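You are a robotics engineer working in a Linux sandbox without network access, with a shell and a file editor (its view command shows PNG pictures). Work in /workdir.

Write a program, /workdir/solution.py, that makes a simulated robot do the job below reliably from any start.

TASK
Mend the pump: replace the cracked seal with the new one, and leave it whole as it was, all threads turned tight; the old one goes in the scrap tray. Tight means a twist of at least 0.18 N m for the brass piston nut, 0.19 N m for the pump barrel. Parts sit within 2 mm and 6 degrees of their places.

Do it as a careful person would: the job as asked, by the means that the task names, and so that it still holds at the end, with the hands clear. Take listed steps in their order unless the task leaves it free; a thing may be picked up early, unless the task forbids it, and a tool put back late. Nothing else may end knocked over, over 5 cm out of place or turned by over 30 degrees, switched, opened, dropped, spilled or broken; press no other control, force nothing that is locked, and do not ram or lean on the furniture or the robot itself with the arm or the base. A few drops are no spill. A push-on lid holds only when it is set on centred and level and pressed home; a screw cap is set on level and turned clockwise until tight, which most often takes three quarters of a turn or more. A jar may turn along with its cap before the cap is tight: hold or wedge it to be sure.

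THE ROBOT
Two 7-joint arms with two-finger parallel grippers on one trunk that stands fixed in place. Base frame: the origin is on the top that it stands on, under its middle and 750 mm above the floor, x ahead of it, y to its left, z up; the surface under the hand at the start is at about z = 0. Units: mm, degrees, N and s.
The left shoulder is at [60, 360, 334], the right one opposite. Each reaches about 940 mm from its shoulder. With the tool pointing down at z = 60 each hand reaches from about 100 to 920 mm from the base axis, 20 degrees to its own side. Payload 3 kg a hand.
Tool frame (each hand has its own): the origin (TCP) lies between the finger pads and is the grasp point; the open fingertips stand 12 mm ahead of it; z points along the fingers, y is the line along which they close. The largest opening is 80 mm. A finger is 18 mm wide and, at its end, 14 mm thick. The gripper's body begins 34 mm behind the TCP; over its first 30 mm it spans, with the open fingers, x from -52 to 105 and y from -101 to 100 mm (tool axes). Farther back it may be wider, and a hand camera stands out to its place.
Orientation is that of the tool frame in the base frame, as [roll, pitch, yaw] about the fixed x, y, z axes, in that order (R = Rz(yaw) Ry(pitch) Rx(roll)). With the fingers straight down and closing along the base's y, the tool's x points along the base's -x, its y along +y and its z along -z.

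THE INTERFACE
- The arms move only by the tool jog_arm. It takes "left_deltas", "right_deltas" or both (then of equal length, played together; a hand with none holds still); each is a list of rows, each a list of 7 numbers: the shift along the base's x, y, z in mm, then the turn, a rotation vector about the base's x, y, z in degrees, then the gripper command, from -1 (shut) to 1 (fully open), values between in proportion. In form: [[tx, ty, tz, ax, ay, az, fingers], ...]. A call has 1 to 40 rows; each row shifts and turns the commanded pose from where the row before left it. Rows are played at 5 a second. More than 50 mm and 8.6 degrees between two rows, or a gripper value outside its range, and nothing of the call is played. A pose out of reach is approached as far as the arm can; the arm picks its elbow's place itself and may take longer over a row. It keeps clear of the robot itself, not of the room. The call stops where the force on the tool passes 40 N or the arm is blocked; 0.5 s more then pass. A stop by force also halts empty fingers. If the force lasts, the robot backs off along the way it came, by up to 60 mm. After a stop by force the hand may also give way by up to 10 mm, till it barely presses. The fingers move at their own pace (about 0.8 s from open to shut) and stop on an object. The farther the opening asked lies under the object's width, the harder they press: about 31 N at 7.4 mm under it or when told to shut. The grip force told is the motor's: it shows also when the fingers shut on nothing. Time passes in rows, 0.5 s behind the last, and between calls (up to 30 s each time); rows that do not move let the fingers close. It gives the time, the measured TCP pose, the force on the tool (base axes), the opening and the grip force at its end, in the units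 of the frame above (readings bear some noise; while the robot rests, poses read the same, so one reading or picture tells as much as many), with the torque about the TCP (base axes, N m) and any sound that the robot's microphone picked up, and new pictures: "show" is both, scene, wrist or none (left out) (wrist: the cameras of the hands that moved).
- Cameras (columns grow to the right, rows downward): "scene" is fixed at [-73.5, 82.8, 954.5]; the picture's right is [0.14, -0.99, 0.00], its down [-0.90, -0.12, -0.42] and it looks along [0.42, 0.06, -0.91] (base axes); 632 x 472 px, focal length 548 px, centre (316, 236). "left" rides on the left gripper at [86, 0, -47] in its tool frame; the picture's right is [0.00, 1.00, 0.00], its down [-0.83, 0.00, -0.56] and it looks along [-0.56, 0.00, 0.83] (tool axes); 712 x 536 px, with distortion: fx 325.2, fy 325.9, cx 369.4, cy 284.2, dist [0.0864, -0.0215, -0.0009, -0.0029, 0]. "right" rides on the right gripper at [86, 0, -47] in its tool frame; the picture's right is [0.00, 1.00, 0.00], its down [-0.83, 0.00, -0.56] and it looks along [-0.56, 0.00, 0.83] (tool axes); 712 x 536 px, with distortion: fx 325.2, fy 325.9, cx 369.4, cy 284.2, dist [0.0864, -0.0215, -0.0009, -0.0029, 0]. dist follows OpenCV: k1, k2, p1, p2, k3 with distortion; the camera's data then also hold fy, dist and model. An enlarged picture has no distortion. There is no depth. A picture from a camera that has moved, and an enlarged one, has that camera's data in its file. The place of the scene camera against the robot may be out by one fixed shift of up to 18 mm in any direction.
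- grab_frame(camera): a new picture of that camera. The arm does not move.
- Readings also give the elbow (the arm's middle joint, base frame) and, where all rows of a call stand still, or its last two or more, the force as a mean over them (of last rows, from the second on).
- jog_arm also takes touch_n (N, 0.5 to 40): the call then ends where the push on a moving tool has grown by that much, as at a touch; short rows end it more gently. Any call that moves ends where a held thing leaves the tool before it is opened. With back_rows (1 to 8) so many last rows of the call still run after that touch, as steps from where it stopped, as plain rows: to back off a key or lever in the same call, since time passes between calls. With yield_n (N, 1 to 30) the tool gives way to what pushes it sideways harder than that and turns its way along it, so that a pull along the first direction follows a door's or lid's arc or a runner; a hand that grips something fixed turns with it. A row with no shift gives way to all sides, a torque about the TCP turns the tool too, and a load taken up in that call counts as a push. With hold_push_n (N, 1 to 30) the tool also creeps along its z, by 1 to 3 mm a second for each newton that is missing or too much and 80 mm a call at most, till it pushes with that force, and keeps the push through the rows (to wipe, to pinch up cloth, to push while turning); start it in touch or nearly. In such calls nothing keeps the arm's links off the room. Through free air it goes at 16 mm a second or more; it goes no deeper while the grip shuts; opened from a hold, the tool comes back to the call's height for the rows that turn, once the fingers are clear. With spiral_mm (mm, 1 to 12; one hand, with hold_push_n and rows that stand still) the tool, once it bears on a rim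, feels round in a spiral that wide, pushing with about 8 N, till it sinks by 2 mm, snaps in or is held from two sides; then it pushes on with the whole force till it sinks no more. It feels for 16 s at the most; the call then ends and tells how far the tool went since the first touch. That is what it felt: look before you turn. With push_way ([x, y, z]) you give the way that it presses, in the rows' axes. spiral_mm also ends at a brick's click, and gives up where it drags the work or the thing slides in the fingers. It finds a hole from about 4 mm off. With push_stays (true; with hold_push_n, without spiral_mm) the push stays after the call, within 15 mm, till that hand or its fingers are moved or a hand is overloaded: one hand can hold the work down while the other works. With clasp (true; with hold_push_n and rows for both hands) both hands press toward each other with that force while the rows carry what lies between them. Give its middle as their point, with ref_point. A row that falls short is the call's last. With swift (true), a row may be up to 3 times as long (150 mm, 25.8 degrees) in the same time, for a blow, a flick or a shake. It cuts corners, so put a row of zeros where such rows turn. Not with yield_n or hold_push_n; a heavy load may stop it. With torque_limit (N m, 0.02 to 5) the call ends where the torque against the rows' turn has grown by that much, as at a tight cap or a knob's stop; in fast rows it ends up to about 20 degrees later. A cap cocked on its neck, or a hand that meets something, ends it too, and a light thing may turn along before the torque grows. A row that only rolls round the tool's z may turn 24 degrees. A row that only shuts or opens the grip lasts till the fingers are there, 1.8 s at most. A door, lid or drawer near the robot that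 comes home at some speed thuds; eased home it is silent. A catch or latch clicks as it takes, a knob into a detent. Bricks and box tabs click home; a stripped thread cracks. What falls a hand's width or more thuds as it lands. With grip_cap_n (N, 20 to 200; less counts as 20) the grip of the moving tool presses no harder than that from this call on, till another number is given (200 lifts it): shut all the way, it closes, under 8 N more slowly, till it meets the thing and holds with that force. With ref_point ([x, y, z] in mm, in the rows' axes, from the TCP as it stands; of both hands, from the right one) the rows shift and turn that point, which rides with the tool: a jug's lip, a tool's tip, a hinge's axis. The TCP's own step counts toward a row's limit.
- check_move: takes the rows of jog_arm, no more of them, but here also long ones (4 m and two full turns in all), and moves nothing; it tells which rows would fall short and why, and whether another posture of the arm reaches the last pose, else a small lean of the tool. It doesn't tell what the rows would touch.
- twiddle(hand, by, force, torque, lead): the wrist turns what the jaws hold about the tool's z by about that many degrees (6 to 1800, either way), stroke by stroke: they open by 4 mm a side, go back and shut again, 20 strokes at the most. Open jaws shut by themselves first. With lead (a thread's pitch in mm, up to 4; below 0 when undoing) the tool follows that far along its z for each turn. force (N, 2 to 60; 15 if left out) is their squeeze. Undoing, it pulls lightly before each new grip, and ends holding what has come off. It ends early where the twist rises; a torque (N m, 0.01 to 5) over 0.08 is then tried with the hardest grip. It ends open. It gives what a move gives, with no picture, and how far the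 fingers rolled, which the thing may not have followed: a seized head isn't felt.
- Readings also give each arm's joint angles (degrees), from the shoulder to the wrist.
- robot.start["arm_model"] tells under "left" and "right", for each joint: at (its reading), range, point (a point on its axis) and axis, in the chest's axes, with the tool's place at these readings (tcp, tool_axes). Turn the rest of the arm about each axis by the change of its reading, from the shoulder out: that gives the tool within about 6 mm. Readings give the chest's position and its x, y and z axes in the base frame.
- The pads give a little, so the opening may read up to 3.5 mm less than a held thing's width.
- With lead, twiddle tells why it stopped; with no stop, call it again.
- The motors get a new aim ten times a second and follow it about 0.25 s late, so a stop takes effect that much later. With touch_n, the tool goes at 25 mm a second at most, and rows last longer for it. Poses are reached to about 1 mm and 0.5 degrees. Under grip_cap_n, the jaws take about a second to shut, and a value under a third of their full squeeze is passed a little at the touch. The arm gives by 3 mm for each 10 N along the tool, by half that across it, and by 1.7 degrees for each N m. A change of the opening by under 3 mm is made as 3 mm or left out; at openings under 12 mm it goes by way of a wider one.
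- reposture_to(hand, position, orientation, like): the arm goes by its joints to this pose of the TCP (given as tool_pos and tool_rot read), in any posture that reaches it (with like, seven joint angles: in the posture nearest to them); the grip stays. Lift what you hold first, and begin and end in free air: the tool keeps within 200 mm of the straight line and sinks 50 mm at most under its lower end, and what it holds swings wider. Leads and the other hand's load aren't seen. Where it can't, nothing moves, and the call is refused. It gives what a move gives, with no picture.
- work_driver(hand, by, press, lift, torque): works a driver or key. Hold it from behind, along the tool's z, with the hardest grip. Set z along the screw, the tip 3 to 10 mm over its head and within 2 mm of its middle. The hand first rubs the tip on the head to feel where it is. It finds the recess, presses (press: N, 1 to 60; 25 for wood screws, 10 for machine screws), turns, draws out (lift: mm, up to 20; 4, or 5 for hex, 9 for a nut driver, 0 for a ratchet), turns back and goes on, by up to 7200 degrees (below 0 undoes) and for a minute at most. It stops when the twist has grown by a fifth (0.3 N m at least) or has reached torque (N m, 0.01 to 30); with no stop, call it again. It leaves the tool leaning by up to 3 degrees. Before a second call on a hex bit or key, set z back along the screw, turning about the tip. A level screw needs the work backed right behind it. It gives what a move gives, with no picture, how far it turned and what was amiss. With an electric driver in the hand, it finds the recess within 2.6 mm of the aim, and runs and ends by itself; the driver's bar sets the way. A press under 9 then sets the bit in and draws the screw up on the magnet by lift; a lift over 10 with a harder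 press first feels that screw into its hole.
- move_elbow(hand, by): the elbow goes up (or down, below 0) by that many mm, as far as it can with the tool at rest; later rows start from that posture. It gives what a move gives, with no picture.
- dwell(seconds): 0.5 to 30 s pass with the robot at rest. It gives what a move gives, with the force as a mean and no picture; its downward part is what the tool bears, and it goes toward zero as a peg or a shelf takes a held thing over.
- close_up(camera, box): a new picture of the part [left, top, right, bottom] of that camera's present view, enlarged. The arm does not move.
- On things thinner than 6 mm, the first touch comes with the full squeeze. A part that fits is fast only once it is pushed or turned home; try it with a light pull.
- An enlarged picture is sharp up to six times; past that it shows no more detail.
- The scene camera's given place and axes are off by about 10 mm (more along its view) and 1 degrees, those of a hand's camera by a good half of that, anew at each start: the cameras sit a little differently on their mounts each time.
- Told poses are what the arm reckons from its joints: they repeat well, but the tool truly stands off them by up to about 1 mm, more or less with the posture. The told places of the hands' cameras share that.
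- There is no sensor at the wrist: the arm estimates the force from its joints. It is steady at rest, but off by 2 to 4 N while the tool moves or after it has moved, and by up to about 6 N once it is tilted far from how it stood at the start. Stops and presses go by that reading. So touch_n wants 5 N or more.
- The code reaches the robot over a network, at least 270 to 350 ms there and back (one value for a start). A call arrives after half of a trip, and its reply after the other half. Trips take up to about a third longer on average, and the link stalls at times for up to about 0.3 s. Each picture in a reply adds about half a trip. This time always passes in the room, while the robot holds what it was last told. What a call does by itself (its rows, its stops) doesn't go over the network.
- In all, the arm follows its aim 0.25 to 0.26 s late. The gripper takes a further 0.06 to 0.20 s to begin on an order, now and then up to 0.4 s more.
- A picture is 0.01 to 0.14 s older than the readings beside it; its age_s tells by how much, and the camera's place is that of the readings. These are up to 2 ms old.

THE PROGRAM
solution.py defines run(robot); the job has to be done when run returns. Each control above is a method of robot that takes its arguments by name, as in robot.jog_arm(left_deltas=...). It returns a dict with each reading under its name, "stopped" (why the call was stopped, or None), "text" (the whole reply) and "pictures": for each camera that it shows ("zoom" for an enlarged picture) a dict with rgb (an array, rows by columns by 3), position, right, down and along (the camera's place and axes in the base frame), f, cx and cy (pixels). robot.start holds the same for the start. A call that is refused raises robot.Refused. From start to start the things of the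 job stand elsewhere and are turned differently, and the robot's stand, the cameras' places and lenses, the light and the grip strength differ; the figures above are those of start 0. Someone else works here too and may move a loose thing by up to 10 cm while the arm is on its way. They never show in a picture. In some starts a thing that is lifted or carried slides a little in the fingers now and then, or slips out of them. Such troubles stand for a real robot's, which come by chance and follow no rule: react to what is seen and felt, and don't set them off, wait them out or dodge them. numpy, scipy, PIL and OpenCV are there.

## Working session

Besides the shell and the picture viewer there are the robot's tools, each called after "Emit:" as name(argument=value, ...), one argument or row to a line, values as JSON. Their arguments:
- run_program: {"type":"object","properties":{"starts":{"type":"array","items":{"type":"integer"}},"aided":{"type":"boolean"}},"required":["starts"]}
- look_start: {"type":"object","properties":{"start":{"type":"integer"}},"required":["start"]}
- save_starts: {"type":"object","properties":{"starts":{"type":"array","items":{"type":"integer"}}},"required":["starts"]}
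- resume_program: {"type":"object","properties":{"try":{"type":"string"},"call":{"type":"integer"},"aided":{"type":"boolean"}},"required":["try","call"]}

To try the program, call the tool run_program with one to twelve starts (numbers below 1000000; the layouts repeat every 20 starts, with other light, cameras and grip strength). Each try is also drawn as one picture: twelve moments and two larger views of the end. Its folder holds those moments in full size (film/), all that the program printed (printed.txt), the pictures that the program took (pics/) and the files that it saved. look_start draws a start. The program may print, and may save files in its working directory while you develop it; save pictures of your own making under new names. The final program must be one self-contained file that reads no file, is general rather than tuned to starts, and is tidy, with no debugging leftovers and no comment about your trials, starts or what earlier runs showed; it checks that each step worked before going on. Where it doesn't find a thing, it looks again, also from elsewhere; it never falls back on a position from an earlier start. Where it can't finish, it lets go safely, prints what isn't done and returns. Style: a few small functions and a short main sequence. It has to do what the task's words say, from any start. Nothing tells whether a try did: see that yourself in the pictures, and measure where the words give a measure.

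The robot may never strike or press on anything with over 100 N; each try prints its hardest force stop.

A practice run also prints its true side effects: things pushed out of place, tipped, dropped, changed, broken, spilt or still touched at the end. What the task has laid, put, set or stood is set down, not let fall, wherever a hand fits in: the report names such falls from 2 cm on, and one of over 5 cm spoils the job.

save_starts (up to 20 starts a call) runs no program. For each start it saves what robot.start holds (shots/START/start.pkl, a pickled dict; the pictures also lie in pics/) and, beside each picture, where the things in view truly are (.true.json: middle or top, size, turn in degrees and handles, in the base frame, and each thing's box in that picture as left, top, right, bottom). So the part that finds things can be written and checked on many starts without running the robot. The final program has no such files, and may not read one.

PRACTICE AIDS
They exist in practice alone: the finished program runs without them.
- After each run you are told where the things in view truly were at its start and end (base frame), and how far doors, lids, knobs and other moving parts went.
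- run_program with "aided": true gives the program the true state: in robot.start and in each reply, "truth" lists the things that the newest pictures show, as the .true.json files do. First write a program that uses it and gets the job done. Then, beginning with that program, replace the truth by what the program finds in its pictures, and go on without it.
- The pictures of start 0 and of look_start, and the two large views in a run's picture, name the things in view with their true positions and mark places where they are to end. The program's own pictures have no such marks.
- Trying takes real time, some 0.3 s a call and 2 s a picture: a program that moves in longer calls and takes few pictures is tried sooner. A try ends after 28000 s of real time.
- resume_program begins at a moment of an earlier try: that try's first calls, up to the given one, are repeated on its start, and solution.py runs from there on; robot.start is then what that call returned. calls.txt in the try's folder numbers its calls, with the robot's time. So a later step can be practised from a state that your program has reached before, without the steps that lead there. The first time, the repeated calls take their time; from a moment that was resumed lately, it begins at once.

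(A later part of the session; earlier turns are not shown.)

Emit:
run_program(
  starts=[15,18,3],
  aided=true,
)

```text
start 15: the program ran to its end; ended at 360 s after 240 calls; force stops 0; side effects: none; picture: runs/013_start15/film.png
truly, at the start (base frame, mm): new seal middle [254.0, -53.0, 7.0], turned 147.0 degrees; pump barrel middle [355.0, 110.0, 84.0], turned -90.0 degrees; scrap tray top [406.0, -38.0, 4.0], turned -108.0 degrees; pump leaflet middle [629.0, 69.0, 133.0], turned -92.0 degrees
truly, at the end (base frame, mm): new seal middle [254.0, -53.0, 7.0], turned 147.0 degrees; brass piston nut middle [355.0, 110.0, 103.0], turned -92.0 degrees; pump barrel middle [200.0, 130.0, 54.0], turned 131.0 degrees; cracked seal middle [355.0, 110.0, 94.0], turned -90.0 degrees; scrap tray top [406.0, -38.0, 4.0], turned -108.0 degrees; scrap tray middle [406.0, -38.0, 13.0], turned -108.0 degrees; pump leaflet middle [629.0, 69.0, 133.0], turned -92.0 degrees
right joints allow a turn about the tool's z of: [0.0, -360.0]
   >> right hand out of reach, approached as far as the arm can: row 1 (row 1: the arm would meet the robot's body; short by 0.0 mm and 3.0 degrees) | right joints allow a turn about the tool's z of: [0.0, -360.0]
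   >> right hand out of reach, approached as far as the arm can: row 1 (row 1: the arm would meet the robot's body; short by 0.0 mm and 3.0 degrees) | right joints allow a turn about the tool's z of: [0.0, -360.0]
   >> right hand out of reach, approached as far as the arm can: row 1 (row 1: the arm would meet the robot's body; short by 0.0 mm and 3.0 degrees) | right joints allow a turn about the tool's z of: [0.0, -360.0]
   >> right hand out of reach, approached as far as the arm can: row 1 (row 1: the arm would meet the robot's body; short by 0.0 mm and 3.0 degrees) | right joints allow a turn about the tool's z of: [0.0, -360.0]
   >> right hand out of reach, approached as far as the arm can: row 1 (row 1: the arm would meet the robot's body; short by 0.0 mm and 3.0 degrees) | right joints allow a turn about the tool's z of: [0.0, -360.0]
   >> right hand out of reach, approached as far as the arm can: row 1 (row 1: the arm would meet the robot's body; short by 0.0 mm and 3.0 degrees) | right joints allow a turn about the tool's z of: [0.0, -360.0]
   >> right hand out of reach, approached as far as the arm can: row 1 (row 1: the arm would meet the robot's body; short by 0.0 mm and 3.0 degrees) | right joints allow a turn about the tool's z of: [0.0, -360.0]
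   >> right hand out of reach, approached as far as the arm can: row 1 (row 1: the arm would meet the robot's body; short by 0.0 mm and 3.0 degrees) | right joints allow a turn about the tool's z of: [0.0, -360.0]
curve -92:0.10:24.3 -92:0.05:24.3 -92:0.04:24.3 -92:-0.07:24.3 -92:-0.07:24.3 -92:-0.08:24.3 -92:-0.04:24.3 -92:0.05:24.3 -92:-0.06:24.3 -92:-0.04:24.3 -92:-0.03:24.3 -92:-0.08:24.3 -92:0.07:24.3 -92:-0.02:24.3 -92:-0.05:24.3 -92:-0.03:24.3 -92:-0.01:24.3 -92:-0.07:24.3 -92:-0.04:24.3 -92:-0.08:24.3 -92:-0.04:24.3 -92:0.03:24.3 -92:-0.03:24.3 -92:-0.01:24.3 -92:-0.04:24.3 -92:-0.05:24.3 -92:-0.03:24.3 -92:-0.02:24.3 -92:-0.02:24.3 -92:-0.03:24.3 -92:-0.03:24.3 -92:-0.05:24.3 -92:-0.02:24.3 -92:-0.04:24.3
   >> right hand out of reach, approached as far as the arm can: row 2 (row 2: the arm would meet the robot's body; short by 16.0 mm and 0.0 degrees) | right joints allow a turn about the tool's z of: [0.0, -360.0]

start 18: the program ran to its end; ended at 470 s after 271 calls; force stops 0; side effects: none; picture: runs/013_start18/film.png
truly, at the start (base frame, mm): new seal middle [221.0, -55.0, 7.0], turned 178.0 degrees; pump barrel middle [355.0, 110.0, 84.0], turned -90.0 degrees; scrap tray top [397.0, -99.0, 4.0], turned -93.0 degrees; pump leaflet middle [610.0, 49.0, 133.0], turned -81.0 degrees; scrap tray middle [397.0, -99.0, 13.0], turned -93.0 degrees
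truly, at the end (base frame, mm): new seal middle [221.0, -55.0, 7.0], turned 178.0 degrees; brass piston nut middle [355.0, 110.0, 103.0], turned -100.0 degrees; pump barrel middle [199.0, 130.0, 54.0], turned 131.0 degrees; cracked seal middle [355.0, 110.0, 94.0], turned -90.0 degrees; scrap tray top [397.0, -99.0, 4.0], turned -93.0 degrees; pump leaflet middle [610.0, 49.0, 133.0], turned -81.0 degrees; scrap tray middle [397.0, -99.0, 13.0], turned -93.0 degrees
ts allow a turn about the tool's z of: [0.0, -360.0]
   >> right hand out of reach, approached as far as the arm can: row 1 (row 1: the arm would meet the robot's body; short by 0.0 mm and 3.0 degrees) | right joints allow a turn about the tool's z of: [0.0, -360.0]
   >> right hand out of reach, approached as far as the arm can: row 1 (row 1: the arm would meet the robot's body; short by 0.0 mm and 3.0 degrees) | right joints allow a turn about the tool's z of: [0.0, -360.0]
   >> right hand out of reach, approached as far as the arm can: row 1 (row 1: the arm would meet the robot's body; short by 0.0 mm and 3.0 degrees) | right joints allow a turn about the tool's z of: [0.0, -360.0]
   >> right hand out of reach, approached as far as the arm can: row 1 (row 1: the arm would meet the robot's body; short by 0.0 mm and 3.0 degrees) | right joints allow a turn about the tool's z of: [0.0, -360.0]
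   >> right hand out of reach, approached as far as the arm can: row 1 (row 1: the arm would meet the robot's body; short by 0.0 mm and 3.0 degrees) | right joints allow a turn about the tool's z of: [0.0, -360.0]
   >> right hand out of reach, approached as far as the arm can: row 1 (row 1: the arm would meet the robot's body; short by 0.0 mm and 3.0 degrees) | right joints allow a turn about the tool's z of: [0.0, -360.0]
   >> right hand out of reach, approached as far as the arm can: row 1 (row 1: the arm would meet the robot's body; short by 0.0 mm and 3.0 degrees) | right joints allow a turn about the tool's z of: [0.0, -360.0]
   >> right hand out of reach, approached as far as the arm can: row 1 (row 1: the arm would meet the robot's body; short by 0.0 mm and 3.0 degrees) | right joints allow a turn about the tool's z of: [0.0, -360.0]
curve -100:0.25:23.5 -100:0.10:23.5 -100:0.22:23.5 -100:0.03:23.5 -100:0.03:23.5 -100:0.19:23.5 -100:0.05:23.5 -100:0.14:23.5 -100:0.10:23.5 -100:-0.02:23.5 -100:0.11:23.5 -100:0.05:23.5 -100:0.09:23.5 -100:0.15:23.5 -100:0.15:23.5 -100:0.13:23.5 -100:-0.02:23.5 -100:0.00:23.5 -100:0.14:23.5 -100:0.11:23.5 -100:0.14:23.5 -100:0.19:23.5 -100:-0.02:23.5 -100:0.01:23.5 -100:0.13:23.5 -100:0.06:23.5 -100:0.16:23.5 -100:0.05:23.5 -100:0.02:23.5 -100:0.17:23.5 -100:-0.01:23.5 -100:0.01:23.5 -100:0.00:23.5 -100:0.14:23.5
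   >> right hand out of reach, approached as far as the arm can: row 2 (row 2: the arm would meet the robot's body; short by 17.0 mm and 0.0 degrees) | right joints allow a turn about the tool's z of: [0.0, -360.0]

start 3: the program ran to its end; ended at 330 s after 228 calls; force stops 0; side effects: none; picture: runs/013_start3/film.png
truly, at the start (base frame, mm): new seal middle [374.0, -23.0, 7.0], turned -109.0 degrees; pump barrel middle [355.0, 110.0, 84.0], turned -90.0 degrees; scrap tray top [246.0, -42.0, 4.0], turned -109.0 degrees; pump leaflet middle [571.0, 182.0, 133.0], turned -88.0 degrees
truly, at the end (base frame, mm): new seal middle [374.0, -23.0, 7.0], turned -109.0 degrees; brass piston nut middle [355.0, 110.0, 103.0], turned -92.0 degrees; pump barrel middle [200.0, 129.0, 54.0], turned 132.0 degrees; cracked seal middle [355.0, 110.0, 94.0], turned -90.0 degrees; scrap tray top [246.0, -42.0, 4.0], turned -109.0 degrees; pump leaflet middle [571.0, 182.0, 133.0], turned -88.0 degrees; scrap tray middle [246.0, -42.0, 13.0], turned -109.0 degrees
 0.0 mm and 3.0 degrees) | right joints allow a turn about the tool's z of: [0.0, -360.0]
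   >> right hand out of reach, approached as far as the arm can: row 1 (row 1: the arm would meet the robot's body; short by 0.0 mm and 3.0 degrees) | right joints allow a turn about the tool's z of: [0.0, -360.0]
   >> right hand out of reach, approached as far as the arm can: row 1 (row 1: the arm would meet the robot's body; short by 0.0 mm and 3.0 degrees) | right joints allow a turn about the tool's z of: [0.0, -360.0]
   >> right hand out of reach, approached as far as the arm can: row 1 (row 1: the arm would meet the robot's body; short by 0.0 mm and 3.0 degrees) | right joints allow a turn about the tool's z of: [0.0, -360.0]
   >> right hand out of reach, approached as far as the arm can: row 1 (row 1: the arm would meet the robot's body; short by 0.0 mm and 3.0 degrees) | right joints allow a turn about the tool's z of: [0.0, -360.0]
   >> right hand out of reach, approached as far as the arm can: row 1 (row 1: the arm would meet the robot's body; short by 0.0 mm and 3.0 degrees) | right joints allow a turn about the tool's z of: [0.0, -360.0]
   >> right hand out of reach, approached as far as the arm can: row 1 (row 1: the arm would meet the robot's body; short by 0.0 mm and 3.0 degrees) | right joints allow a turn about the tool's z of: [0.0, -360.0]
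   >> right hand out of reach, approached as far as the arm can: row 1 (row 1: the arm would meet the robot's body; short by 0.0 mm and 3.0 degrees) | right joints allow a turn about the tool's z of: [0.0, -360.0]
   >> right hand out of reach, approached as far as the arm can: row 1 (row 1: the arm would meet the robot's body; short by 0.0 mm and 3.0 degrees) | right joints allow a turn about the tool's z of: [0.0, -360.0]
curve -92:0.22:24.2 -92:0.11:24.2 -92:0.16:24.2 -92:0.04:24.2 -92:0.06:24.2 -92:0.05:24.2 -92:0.10:24.2 -92:-0.02:24.2 -92:0.06:24.2 -92:0.04:24.2 -92:0.06:24.2 -92:-0.01:24.2 -92:0.05:24.2 -92:0.10:24.2 -92:0.08:24.2 -92:0.05:24.2 -92:0.05:24.2 -92:0.05:24.2 -92:0.12:24.2 -92:0.09:24.2 -92:0.02:24.2 -92:0.04:24.2 -92:0.02:24.2 -92:0.10:24.2 -92:0.10:24.2 -92:0.09:24.2 -92:0.04:24.2 -92:0.11:24.2 -92:0.05:24.2 -92:0.08:24.2 -92:0.10:24.2 -92:0.03:24.2 -92:0.09:24.2 -92:0.08:23.9
   >> right hand out of reach, approached as far as the arm can: row 2 (row 2: the arm would meet the robot's body; short by 5.0 mm and 0.0 degrees) | right joints allow a turn about the tool's z of: [0.0, -360.0]
```

```bash
cd /workdir; for s in 15 18 3; do echo == $s; grep -v '>>' runs/013_start$s/printed.txt | cut -c1-700; grep -n '>>' runs/013_start$s/printed.txt | head -8 | cut -c1-300; done
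```

```text
== 15
free after 5
cap 200
  loosen -90.0 -> -90.0
  loosen -90.0 -> -90.0
  loosen -90.0 -> -89.0
  loosen -89.0 -> -80.0
  loosen -80.0 -> 30.0
 fast [-89.0, -90.0, -91.0] grip 25.5
 slow 4 [-91.0, -91.0]
 slow 1 [-91.0, -91.0]
 regrips [-91.0, -91.0, -92.0, -92.0, -92.0, -92.0]
  loosen -92.0 -> -92.0
  loosen -92.0 -> -91.0
  loosen -91.0 -> -91.0
  loosen -91.0 -> -91.0
  loosen -91.0 -> -91.0
curve -92:0.19:24.3 -92:0.09:24.3 -92:0.08:24.3 -92:0.17:24.3 -92:0.11:24.3 -92:0.12:24.3 -92:0.07:24.3 -92:0.11:24.3 -92:0.17:24.3 -92:0.16:24.3 -92:0.09:24.3 -92:0.14:24.3 -92:0.15:24.3 -92:0.11:24.3 -92:0.19:24.3 -92:0.12:24.3 -92:0.06:24.2 -92:0.11:24.2 -92:0.11:24.2 -92:0.14:24.2 -92:0.17:24.2 -92:0.13:24.2 -92:0.18:24.2 -92:0.09:24.2 -92:0.12:24.2 -92:0.17:24.2 -92:0.13:24.2 -92:0.16:24.2 -92:0.13:24.2 -92:0.15:24.2 -92:0.06:24.2 -92:0.07:24.2 -92:0.15:24.2 -92:0.18:24.2
  loosen -92.0 -> -92.0
  loosen -92.0 -> -92.0
  loosen -92.0 -> -92.0
  loosen -92.0 -> -92.0
  loosen -92.0 -> -91.0
curve -92:0.10:24.3 -92:0.05:24.3 -92:0.04:24.3 -92:-0.07:24.3 -92:-0.07:24.3 -92:-0.08:24.3 -92:-0.04:24.3 -92:0.05:24.3 -92:-0.06:24.3 -92:-0.04:24.3 -92:-0.03:24.3 -92:-0.08:24.3 -92:0.07:24.3 -92:-0.02:24.3 -92:-0.05:24.3 -92:-0.03:24.3 -92:-0.01:24.3 -92:-0.07:24.3 -92:-0.04:24.3 -92:-0.08:24.3 -92:-0.04:24.3 -92:0.03:24.3 -92:-0.03:24.3 -92:-0.01:24.3 -92:-0.04:24.3 -92:-0.05:24.3 -92:-0.03:24.3 -92:-0.02:24.3 -92:-0.02:24.3 -92:-0.03:24.3 -92:-0.03:24.3 -92:-0.05:24.3 -92:-0.02:24.3 -92:-0.04:24.3
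2:   >> right joints allow a turn about the tool's z of: [320.0, -80.0] | stopped in row 6 (right hand): the force on the tool changed by as much as was asked; the commanded pose now lies on the row's line, as far along as the tool got
18:   >> right hand out of reach, approached as far as the arm can: row 13 (row 13: the arm would meet the robot's body; short by 0.0 mm and 15.0 degrees) | right joints allow a turn about the tool's z of: [0.0, -360.0]
19:   >> right hand out of reach, approached as far as the arm can: row 1 (row 1: the arm would meet the robot's body; short by 0.0 mm and 3.0 degrees) | right joints allow a turn about the tool's z of: [0.0, -360.0]
20:   >> right hand out of reach, approached as far as the arm can: row 1 (row 1: the arm would meet the robot's body; short by 0.0 mm and 3.0 degrees) | right joints allow a turn about the tool's z of: [0.0, -360.0]
21:   >> right hand out of reach, approached as far as the arm can: row 1 (row 1: the arm would meet the robot's body; short by 0.0 mm and 3.0 degrees) | right joints allow a turn about the tool's z of: [0.0, -360.0]
22:   >> right hand out of reach, approached as far as the arm can: row 1 (row 1: the arm would meet the robot's body; short by 0.0 mm and 3.0 degrees) | right joints allow a turn about the tool's z of: [0.0, -360.0]
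23:   >> right hand out of reach, approached as far as the arm can: row 1 (row 1: the arm would meet the robot's body; short by 0.0 mm and 3.0 degrees) | right joints allow a turn about the tool's z of: [0.0, -360.0]
24:   >> right hand out of reach, approached as far as the arm can: row 1 (row 1: the arm would meet the robot's body; short by 0.0 mm and 3.0 degrees) | right joints allow a turn about the tool's z of: [0.0, -360.0]
== 18
free after 5
cap 200
  loosen -90.0 -> 30.0
 fast [-96.0, -96.0, -98.0] grip 43.3
 slow 4 [-98.0, -98.0]
 slow 1 [-98.0, -99.0]
 regrips [-99.0, -99.0, -99.0, -99.0, -99.0, -99.0]
cap 25
  loosen -99.0 -> -99.0
  loosen -99.0 -> -99.0
  loosen -99.0 -> -99.0
  loosen -99.0 -> -99.0
  loosen -99.0 -> -99.0
 fast [-99.0, -99.0, -99.0] grip 24.7
 slow 4 [-99.0, -99.0]
 slow 1 [-99.0, -99.0]
 regrips [-99.0, -99.0, -100.0, -100.0, -100.0, -100.0]
  loosen -100.0 -> -99.0
  loosen -99.0 -> -99.0
  loosen -99.0 -> -99.0
  loosen -99.0 -> -99.0
  loosen -99.0 -> -99.0
curve -100:0.14:23.5 -100:0.03:23.5 -100:0.00:23.5 -100:-0.03:23.5 -100:0.03:23.5 -100:-0.07:23.5 -100:0.00:23.5 -100:-0.05:23.5 -100:-0.07:23.5 -100:-0.01:23.5 -100:-0.04:23.5 -100:0.06:23.5 -100:0.04:23.5 -100:-0.04:23.5 -100:0.09:23.5 -100:-0.05:23.5 -100:0.07:23.5 -100:-0.08:23.5 -100:0.02:23.5 -100:0.08:23.5 -100:0.07:23.5 -100:-0.04:23.5 -100:0.07:23.5 -100:-0.05:23.5 -100:0.05:23.5 -100:-0.06:23.5 -100:-0.04:23.5 -100:0.06:23.5 -100:0.03:23.5 -100:0.05:23.5 -100:0.09:23.5 -100:-0.07:23.5 -100:-0.07:23.5 -100:0.11:23.5
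  loosen -100.0 -> -100.0
  loosen -100.0 -> -100.0
  loosen -100.0 -> -100.0
  loosen -100.0 -> -100.0
  loosen -100.0 -> -99.0
curve -100:0.25:23.5 -100:0.10:23.5 -100:0.22:23.5 -100:0.03:23.5 -100:0.03:23.5 -100:0.19:23.5 -100:0.05:23.5 -100:0.14:23.5 -100:0.10:23.5 -100:-0.02:23.5 -100:0.11:23.5 -100:0.05:23.5 -100:0.09:23.5 -100:0.15:23.5 -100:0.15:23.5 -100:0.13:23.5 -100:-0.02:23.5 -100:0.00:23.5 -100:0.14:23.5 -100:0.11:23.5 -100:0.14:23.5 -100:0.19:23.5 -100:-0.02:23.5 -100:0.01:23.5 -100:0.13:23.5 -100:0.06:23.5 -100:0.16:23.5 -100:0.05:23.5 -100:0.02:23.5 -100:0.17:23.5 -100:-0.01:23.5 -100:0.01:23.5 -100:0.00:23.5 -100:0.14:23.5
2:   >> right joints allow a turn about the tool's z of: [320.0, -80.0] | stopped in row 6 (right hand): the force on the tool changed by as much as was asked; the commanded pose now lies on the row's line, as far along as the tool got
24:   >> right hand out of reach, approached as far as the arm can: row 13 (row 13: the arm would meet the robot's body; short by 0.0 mm and 7.0 degrees) | right joints allow a turn about the tool's z of: [0.0, -360.0]
25:   >> right hand out of reach, approached as far as the arm can: row 1 (row 1: the arm would meet the robot's body; short by 0.0 mm and 3.0 degrees) | right joints allow a turn about the tool's z of: [0.0, -360.0]
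26:   >> right hand out of reach, approached as far as the arm can: row 1 (row 1: the arm would meet the robot's body; short by 0.0 mm and 3.0 degrees) | right joints allow a turn about the tool's z of: [0.0, -360.0]
27:   >> right hand out of reach, approached as far as the arm can: row 1 (row 1: the arm would meet the robot's body; short by 0.0 mm and 3.0 degrees) | right joints allow a turn about the tool's z of: [0.0, -360.0]
28:   >> right hand out of reach, approached as far as the arm can: row 1 (row 1: the arm would meet the robot's body; short by 0.0 mm and 3.0 degrees) | right joints allow a turn about the tool's z of: [0.0, -360.0]
29:   >> right hand out of reach, approached as far as the arm can: row 1 (row 1: the arm would meet the robot's body; short by 0.0 mm and 3.0 degrees) | right joints allow a turn about the tool's z of: [0.0, -360.0]
30:   >> right hand out of reach, approached as far as the arm can: row 1 (row 1: the arm would meet the robot's body; short by 0.0 mm and 3.0 degrees) | right joints allow a turn about the tool's z of: [0.0, -360.0]
== 3
free after 5
cap 200
  loosen -90.0 -> -6.0
 fast [-91.0, -91.0, -91.0] grip 31.6
 slow 4 [-91.0, -92.0]
 slow 1 [-92.0, -92.0]
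 regrips [-92.0, -92.0, -92.0, -92.0, -92.0, -92.0]
  loosen -92.0 -> -92.0
  loosen -92.0 -> -92.0
  loosen -92.0 -> -92.0
  loosen -92.0 -> -92.0
  loosen -92.0 -> -91.0
curve -92:0.30:24.2 -92:0.31:24.2 -92:0.26:24.2 -92:0.33:24.2 -92:0.23:24.2 -92:0.24:24.2 -92:0.25:24.2 -92:0.33:24.2 -92:0.27:24.2 -92:0.22:24.2 -92:0.21:24.2 -92:0.22:24.2 -92:0.28:24.2 -92:0.24:24.2 -92:0.19:24.2 -92:0.21:24.2 -92:0.32:24.2 -92:0.20:24.2 -92:0.27:24.2 -92:0.21:24.2 -92:0.22:24.2 -92:0.20:24.2 -92:0.24:24.2 -92:0.23:24.2 -92:0.18:24.2 -92:0.19:24.2 -92:0.31:24.2 -92:0.28:24.2 -92:0.15:24.2 -92:0.21:24.2 -92:0.22:24.2 -92:0.25:24.2 -92:0.24:24.2 -92:0.27:24.2
  loosen -92.0 -> -92.0
  loosen -92.0 -> -92.0
  loosen -92.0 -> -92.0
  loosen -92.0 -> -92.0
  loosen -92.0 -> -91.0
curve -92:0.22:24.2 -92:0.11:24.2 -92:0.16:24.2 -92:0.04:24.2 -92:0.06:24.2 -92:0.05:24.2 -92:0.10:24.2 -92:-0.02:24.2 -92:0.06:24.2 -92:0.04:24.2 -92:0.06:24.2 -92:-0.01:24.2 -92:0.05:24.2 -92:0.10:24.2 -92:0.08:24.2 -92:0.05:24.2 -92:0.05:24.2 -92:0.05:24.2 -92:0.12:24.2 -92:0.09:24.2 -92:0.02:24.2 -92:0.04:24.2 -92:0.02:24.2 -92:0.10:24.2 -92:0.10:24.2 -92:0.09:24.2 -92:0.04:24.2 -92:0.11:24.2 -92:0.05:24.2 -92:0.08:24.2 -92:0.10:24.2 -92:0.03:24.2 -92:0.09:24.2 -92:0.08:23.9
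2:   >> right joints allow a turn about the tool's z of: [320.0, -80.0] | stopped in row 6 (right hand): the force on the tool changed by as much as was asked; the commanded pose now lies on the row's line, as far along as the tool got
14:   >> right hand out of reach, approached as far as the arm can: row 13 (row 13: the arm would meet the robot's body; short by 0.0 mm and 15.0 degrees) | right joints allow a turn about the tool's z of: [0.0, -360.0]
15:   >> right hand out of reach, approached as far as the arm can: row 1 (row 1: the arm would meet the robot's body; short by 0.0 mm and 3.0 degrees) | right joints allow a turn about the tool's z of: [0.0, -360.0]
16:   >> right hand out of reach, approached as far as the arm can: row 1 (row 1: the arm would meet the robot's body; short by 0.0 mm and 3.0 degrees) | right joints allow a turn about the tool's z of: [0.0, -360.0]
17:   >> right hand out of reach, approached as far as the arm can: row 1 (row 1: the arm would meet the robot's body; short by 0.0 mm and 3.0 degrees) | right joints allow a turn about the tool's z of: [0.0, -360.0]
18:   >> right hand out of reach, approached as far as the arm can: row 1 (row 1: the arm would meet the robot's body; short by 0.0 mm and 3.0 degrees) | right joints allow a turn about the tool's z of: [0.0, -360.0]
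19:   >> right hand out of reach, approached as far as the arm can: row 1 (row 1: the arm would meet the robot's body; short by 0.0 mm and 3.0 degrees) | right joints allow a turn about the tool's z of: [0.0, -360.0]
20:   >> right hand out of reach, approached as far as the arm can: row 1 (row 1: the arm would meet the robot's body; short by 0.0 mm and 3.0 degrees) | right joints allow a turn about the tool's z of: [0.0, -360.0]
```

```bash
cd /workdir; cp solution.py tmp/exp013.py; python3 - <<'EOF'
import pickle, json, glob
for s in range(20):
    r=pickle.load(open(f'shots/{s}/start.pkl','rb'))
    t=json.load(open(glob.glob(f'shots/{s}/pics/*scene.true.json')[0]))
    t=t if isinstance(t,list) else t.get('things',t)
    lf=[(x['centre'],x['yaw']) for x in t if 'leaf' in x['name']]
    print(s,r['left_tool_pos'],r['left_tool_rot'],r['right_tool_pos'],r['right_tool_rot'],r['chest position'],lf)
print({k:v for k,v in r.items() if k not in('pictures','arm_model','text')})
EOF
cat runs/010_start0/solution.py | head -40; grep -h -i 'fall short\|in reach' runs/009_start2/printed.txt | head -5 | cut -c1-600
```

```text
0 [502.8, 455.7, 301.3] [-180.0, 0.0, -180.0] [481.6, -56.4, 386.3] [180.0, 0.0, -180.0] [0.0, -0.1, 334.0] [([540.0, 111.0, 133.0], -91.0)]
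1 [454.6, 289.4, 317.6] [180.0, 0.0, -180.0] [592.2, -111.6, 364.8] [180.0, 0.0, -180.0] [0.1, 0.1, 334.0] [([563.0, 35.0, 133.0], -90.0)]
2 [392.6, 122.4, 321.7] [-180.0, 0.0, -179.9] [431.5, -221.6, 349.1] [-180.0, 0.0, 180.0] [-0.0, -0.1, 334.1] [([367.0, 96.0, 133.0], -87.0)]
3 [523.5, 315.5, 302.7] [180.0, 0.0, 180.0] [635.6, -114.3, 372.3] [180.0, 0.0, 179.9] [0.0, 0.1, 334.0] [([571.0, 182.0, 133.0], -88.0)]
4 [509.1, 348.3, 362.2] [-180.0, 0.1, 180.0] [650.3, -202.4, 386.8] [180.0, -0.1, -180.0] [-0.1, -0.0, 334.0] [([576.0, 57.0, 133.0], -71.0)]
5 [392.4, 385.3, 397.1] [180.0, 0.0, -180.0] [569.9, -11.3, 396.2] [180.0, 0.0, -180.0] [0.1, -0.0, 333.9] [([527.0, 202.0, 133.0], -91.0)]
6 [560.7, 106.5, 323.8] [180.0, 0.1, -179.9] [488.4, -405.5, 359.6] [180.0, 0.0, -179.9] [0.2, 0.1, 333.8] [([498.0, -21.0, 133.0], -95.0)]
7 [465.5, 368.6, 322.2] [180.0, 0.0, -179.9] [543.9, -68.9, 307.3] [-180.0, 0.0, 179.9] [-0.0, 0.1, 334.1] [([612.0, 207.0, 133.0], -92.0)]
8 [512.4, 397.4, 301.0] [180.0, 0.0, 180.0] [612.7, -130.7, 344.3] [180.0, 0.0, -180.0] [-0.1, 0.1, 333.9] [([610.0, 215.0, 133.0], -97.0)]
9 [450.3, 179.9, 377.2] [180.0, -0.1, -180.0] [451.7, -177.6, 308.1] [180.0, 0.0, -180.0] [-0.2, 0.1, 334.2] [([476.0, 108.0, 133.0], -94.0)]
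10 [540.7, 225.8, 343.3] [-180.0, 0.0, 180.0] [604.7, -234.8, 381.0] [-180.0, -0.1, 180.0] [-0.0, 0.1, 334.0] [([591.0, 161.0, 133.0], -88.0)]
11 [468.4, 127.2, 395.8] [180.0, 0.0, 180.0] [480.8, -286.3, 299.1] [180.0, 0.0, -179.9] [-0.2, -0.1, 333.9] [([489.0, 10.0, 133.0], -90.0)]
12 [492.9, 485.9, 298.8] [180.0, 0.0, 180.0] [484.9, 18.9, 337.8] [180.0, 0.0, -180.0] [0.0, -0.0, 334.1] [([427.0, 189.0, 133.0], -95.0)]
13 [588.7, 327.7, 329.1] [-180.0, 0.0, -180.0] [543.9, -174.0, 361.9] [180.0, 0.0, -180.0] [0.1, -0.1, 334.0] [([412.0, 176.0, 133.0], -88.0)]
14 [484.7, -28.6, 330.4] [-179.9, 0.1, -179.9] [435.5, -507.8, 349.3] [-180.0, 0.0, 180.0] [0.1, 0.3, 333.9] [([425.0, -76.0, 133.0], -86.0), ([439.0, -770.0, 133.0], -90.0)]
15 [458.7, 347.4, 315.6] [-180.0, -0.1, 180.0] [671.3, -144.2, 398.9] [-180.0, 0.0, -180.0] [-0.0, -0.0, 334.0] [([629.0, 69.0, 133.0], -92.0)]
16 [438.7, 208.0, 304.9] [-180.0, 0.0, 180.0] [465.4, -136.7, 322.3] [180.0, -0.1, 179.9] [-0.0, -0.1, 334.0] [([416.0, 127.0, 133.0], -85.0)]
17 [609.0, 283.4, 323.0] [-180.0, 0.0, -179.9] [595.9, -178.7, 298.5] [180.0, 0.0, 179.9] [-0.2, 0.0, 334.0] [([598.0, 102.0, 133.0], -99.0)]
18 [529.9, 361.8, 373.8] [-180.0, 0.0, 179.9] [581.7, -122.6, 304.8] [-180.0, 0.0, -180.0] [-0.2, -0.1, 334.0] [([610.0, 49.0, 133.0], -81.0)]
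19 [456.2, 331.2, 331.7] [180.0, 0.0, -180.0] [644.8, -137.7, 393.7] [180.0, 0.0, -180.0] [-0.1, 0.1, 334.2] [([629.0, 82.0, 133.0], -92.0)]
{'stopped': None, 'clock': 0.0, 'left_tool_pos': [456.2, 331.2, 331.7], 'left_tool_rot': [180.0, 0.0, -180.0], 'left_contact_force': [0.1, -0.3, 0.1], 'left_torque': [0.03, 0.01, 0.0], 'left_width': 80.0, 'left_finger_force': 0.0, 'left_joint angles': [3.0, -26.3, 1.0, 145.5, 0.5, 60.8, 3.7], 'left_elbow': [-6.2, 362.0, 654.2], 'right_tool_pos': [644.8, -137.7, 393.7], 'right_tool_rot': [180.0, 0.0, -180.0], 'right_contact_force': [0.0, 0.0, 0.0], 'right_torque': [0.0, 0.0, 0.0], 'right_width': 80.0, 'right_finger_force': 0.0, 'right_joint angles': [16.7, 11.9, 4.5, 94.0, -1.0, 74.1, 21.4], 'right_elbow': [197.0, -312.0, 625.9], 'chest position': [-0.1, 0.1, 334.2], 'chest axes': [[1.0, 0.0, 0.0], [0.0, 1.0, 0.0], [0.0, 0.0, 1.0]]}
import sys, re; sys.path.insert(0, '/workdir')
from lib import *
def plan_rows(A, pos, yaw, n=None):
    d = np.array(pos, float) - A.aim
    mid = A.az(pos) - 45 * A.sign
    yaw = yaw + 360 * np.round((mid - yaw) / 360)
    turn = yaw - (A.wrist() + A.az(A.aim))
    n = n or int(max(1, np.ceil(np.linalg.norm(d) / 45), np.ceil(abs(turn) / 8.4)))
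    return [[*map(float, d / n), 0, 0, float(turn / n), A.grip]] * n
def both(robot, L, R, pl, pr, yl, yr, **kw):
    n = max(len(plan_rows(L, pl, yl)), len(plan_rows(R, pr, yr)))
    r = robot.jog_arm(left_deltas=plan_rows(L, pl, yl, n), right_deltas=plan_rows(R, pr, yr, n), **kw)
    for A, p, y in ((L, pl, yl), (R, pr, yr)):
        A.take(r); A.aim = np.array(p, float); A.aim_rot = down(y); A.say(A.side)
    return r
def run(robot):
    L = Arm(robot, 'left'); R = Arm(robot, 'right')
    r = both(robot, L, R, [290, 200, 400], [290, -200, 400], -90, 90, show='both')
    pickle.dump(r, open('survey.pkl', 'wb'))
    t = {t['name']: t.get('centre', t.get('top')) for t in robot.start['truth'] + r['truth']}
    if abs(t['new seal'][0] - 257) > 1 or abs(t['new seal'][1] - 28) > 1: return
    r = both(robot, L, R, [330, 480, 380], [230, 60, 200], -90, 0)
    def poke(tag, yaw, start, way, n):
        R.to([*start[:2], 200], yaw); R.to(start)
        R.to(np.array(start) + np.array(way) * n, touch_n=6, step=4); R.say(tag)
        R.to(start); R.to([*start[:2], 200])
    poke('minus x', 0, [265, 110, 50], [1, 0, 0], 50)
    poke('minus x off', 0, [265, 50, 50], [1, 0, 0], 50)
    poke('plus x off', 180, [265, 45, 50], [1, 0, 0], 50)
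    poke('camera front', 180, [210, 110, 50], [1, 0, 0], 40)
    poke('camera side', 180, [270, 45, 50], [0, 1, 0], 40)
    R.to([300, -20, 200], 0); L.to([300, 300, 300], -90); robot.grab_frame(camera='left')
    R.to([300, -20, 200], 90); robot.grab_frame(camera='left')
```

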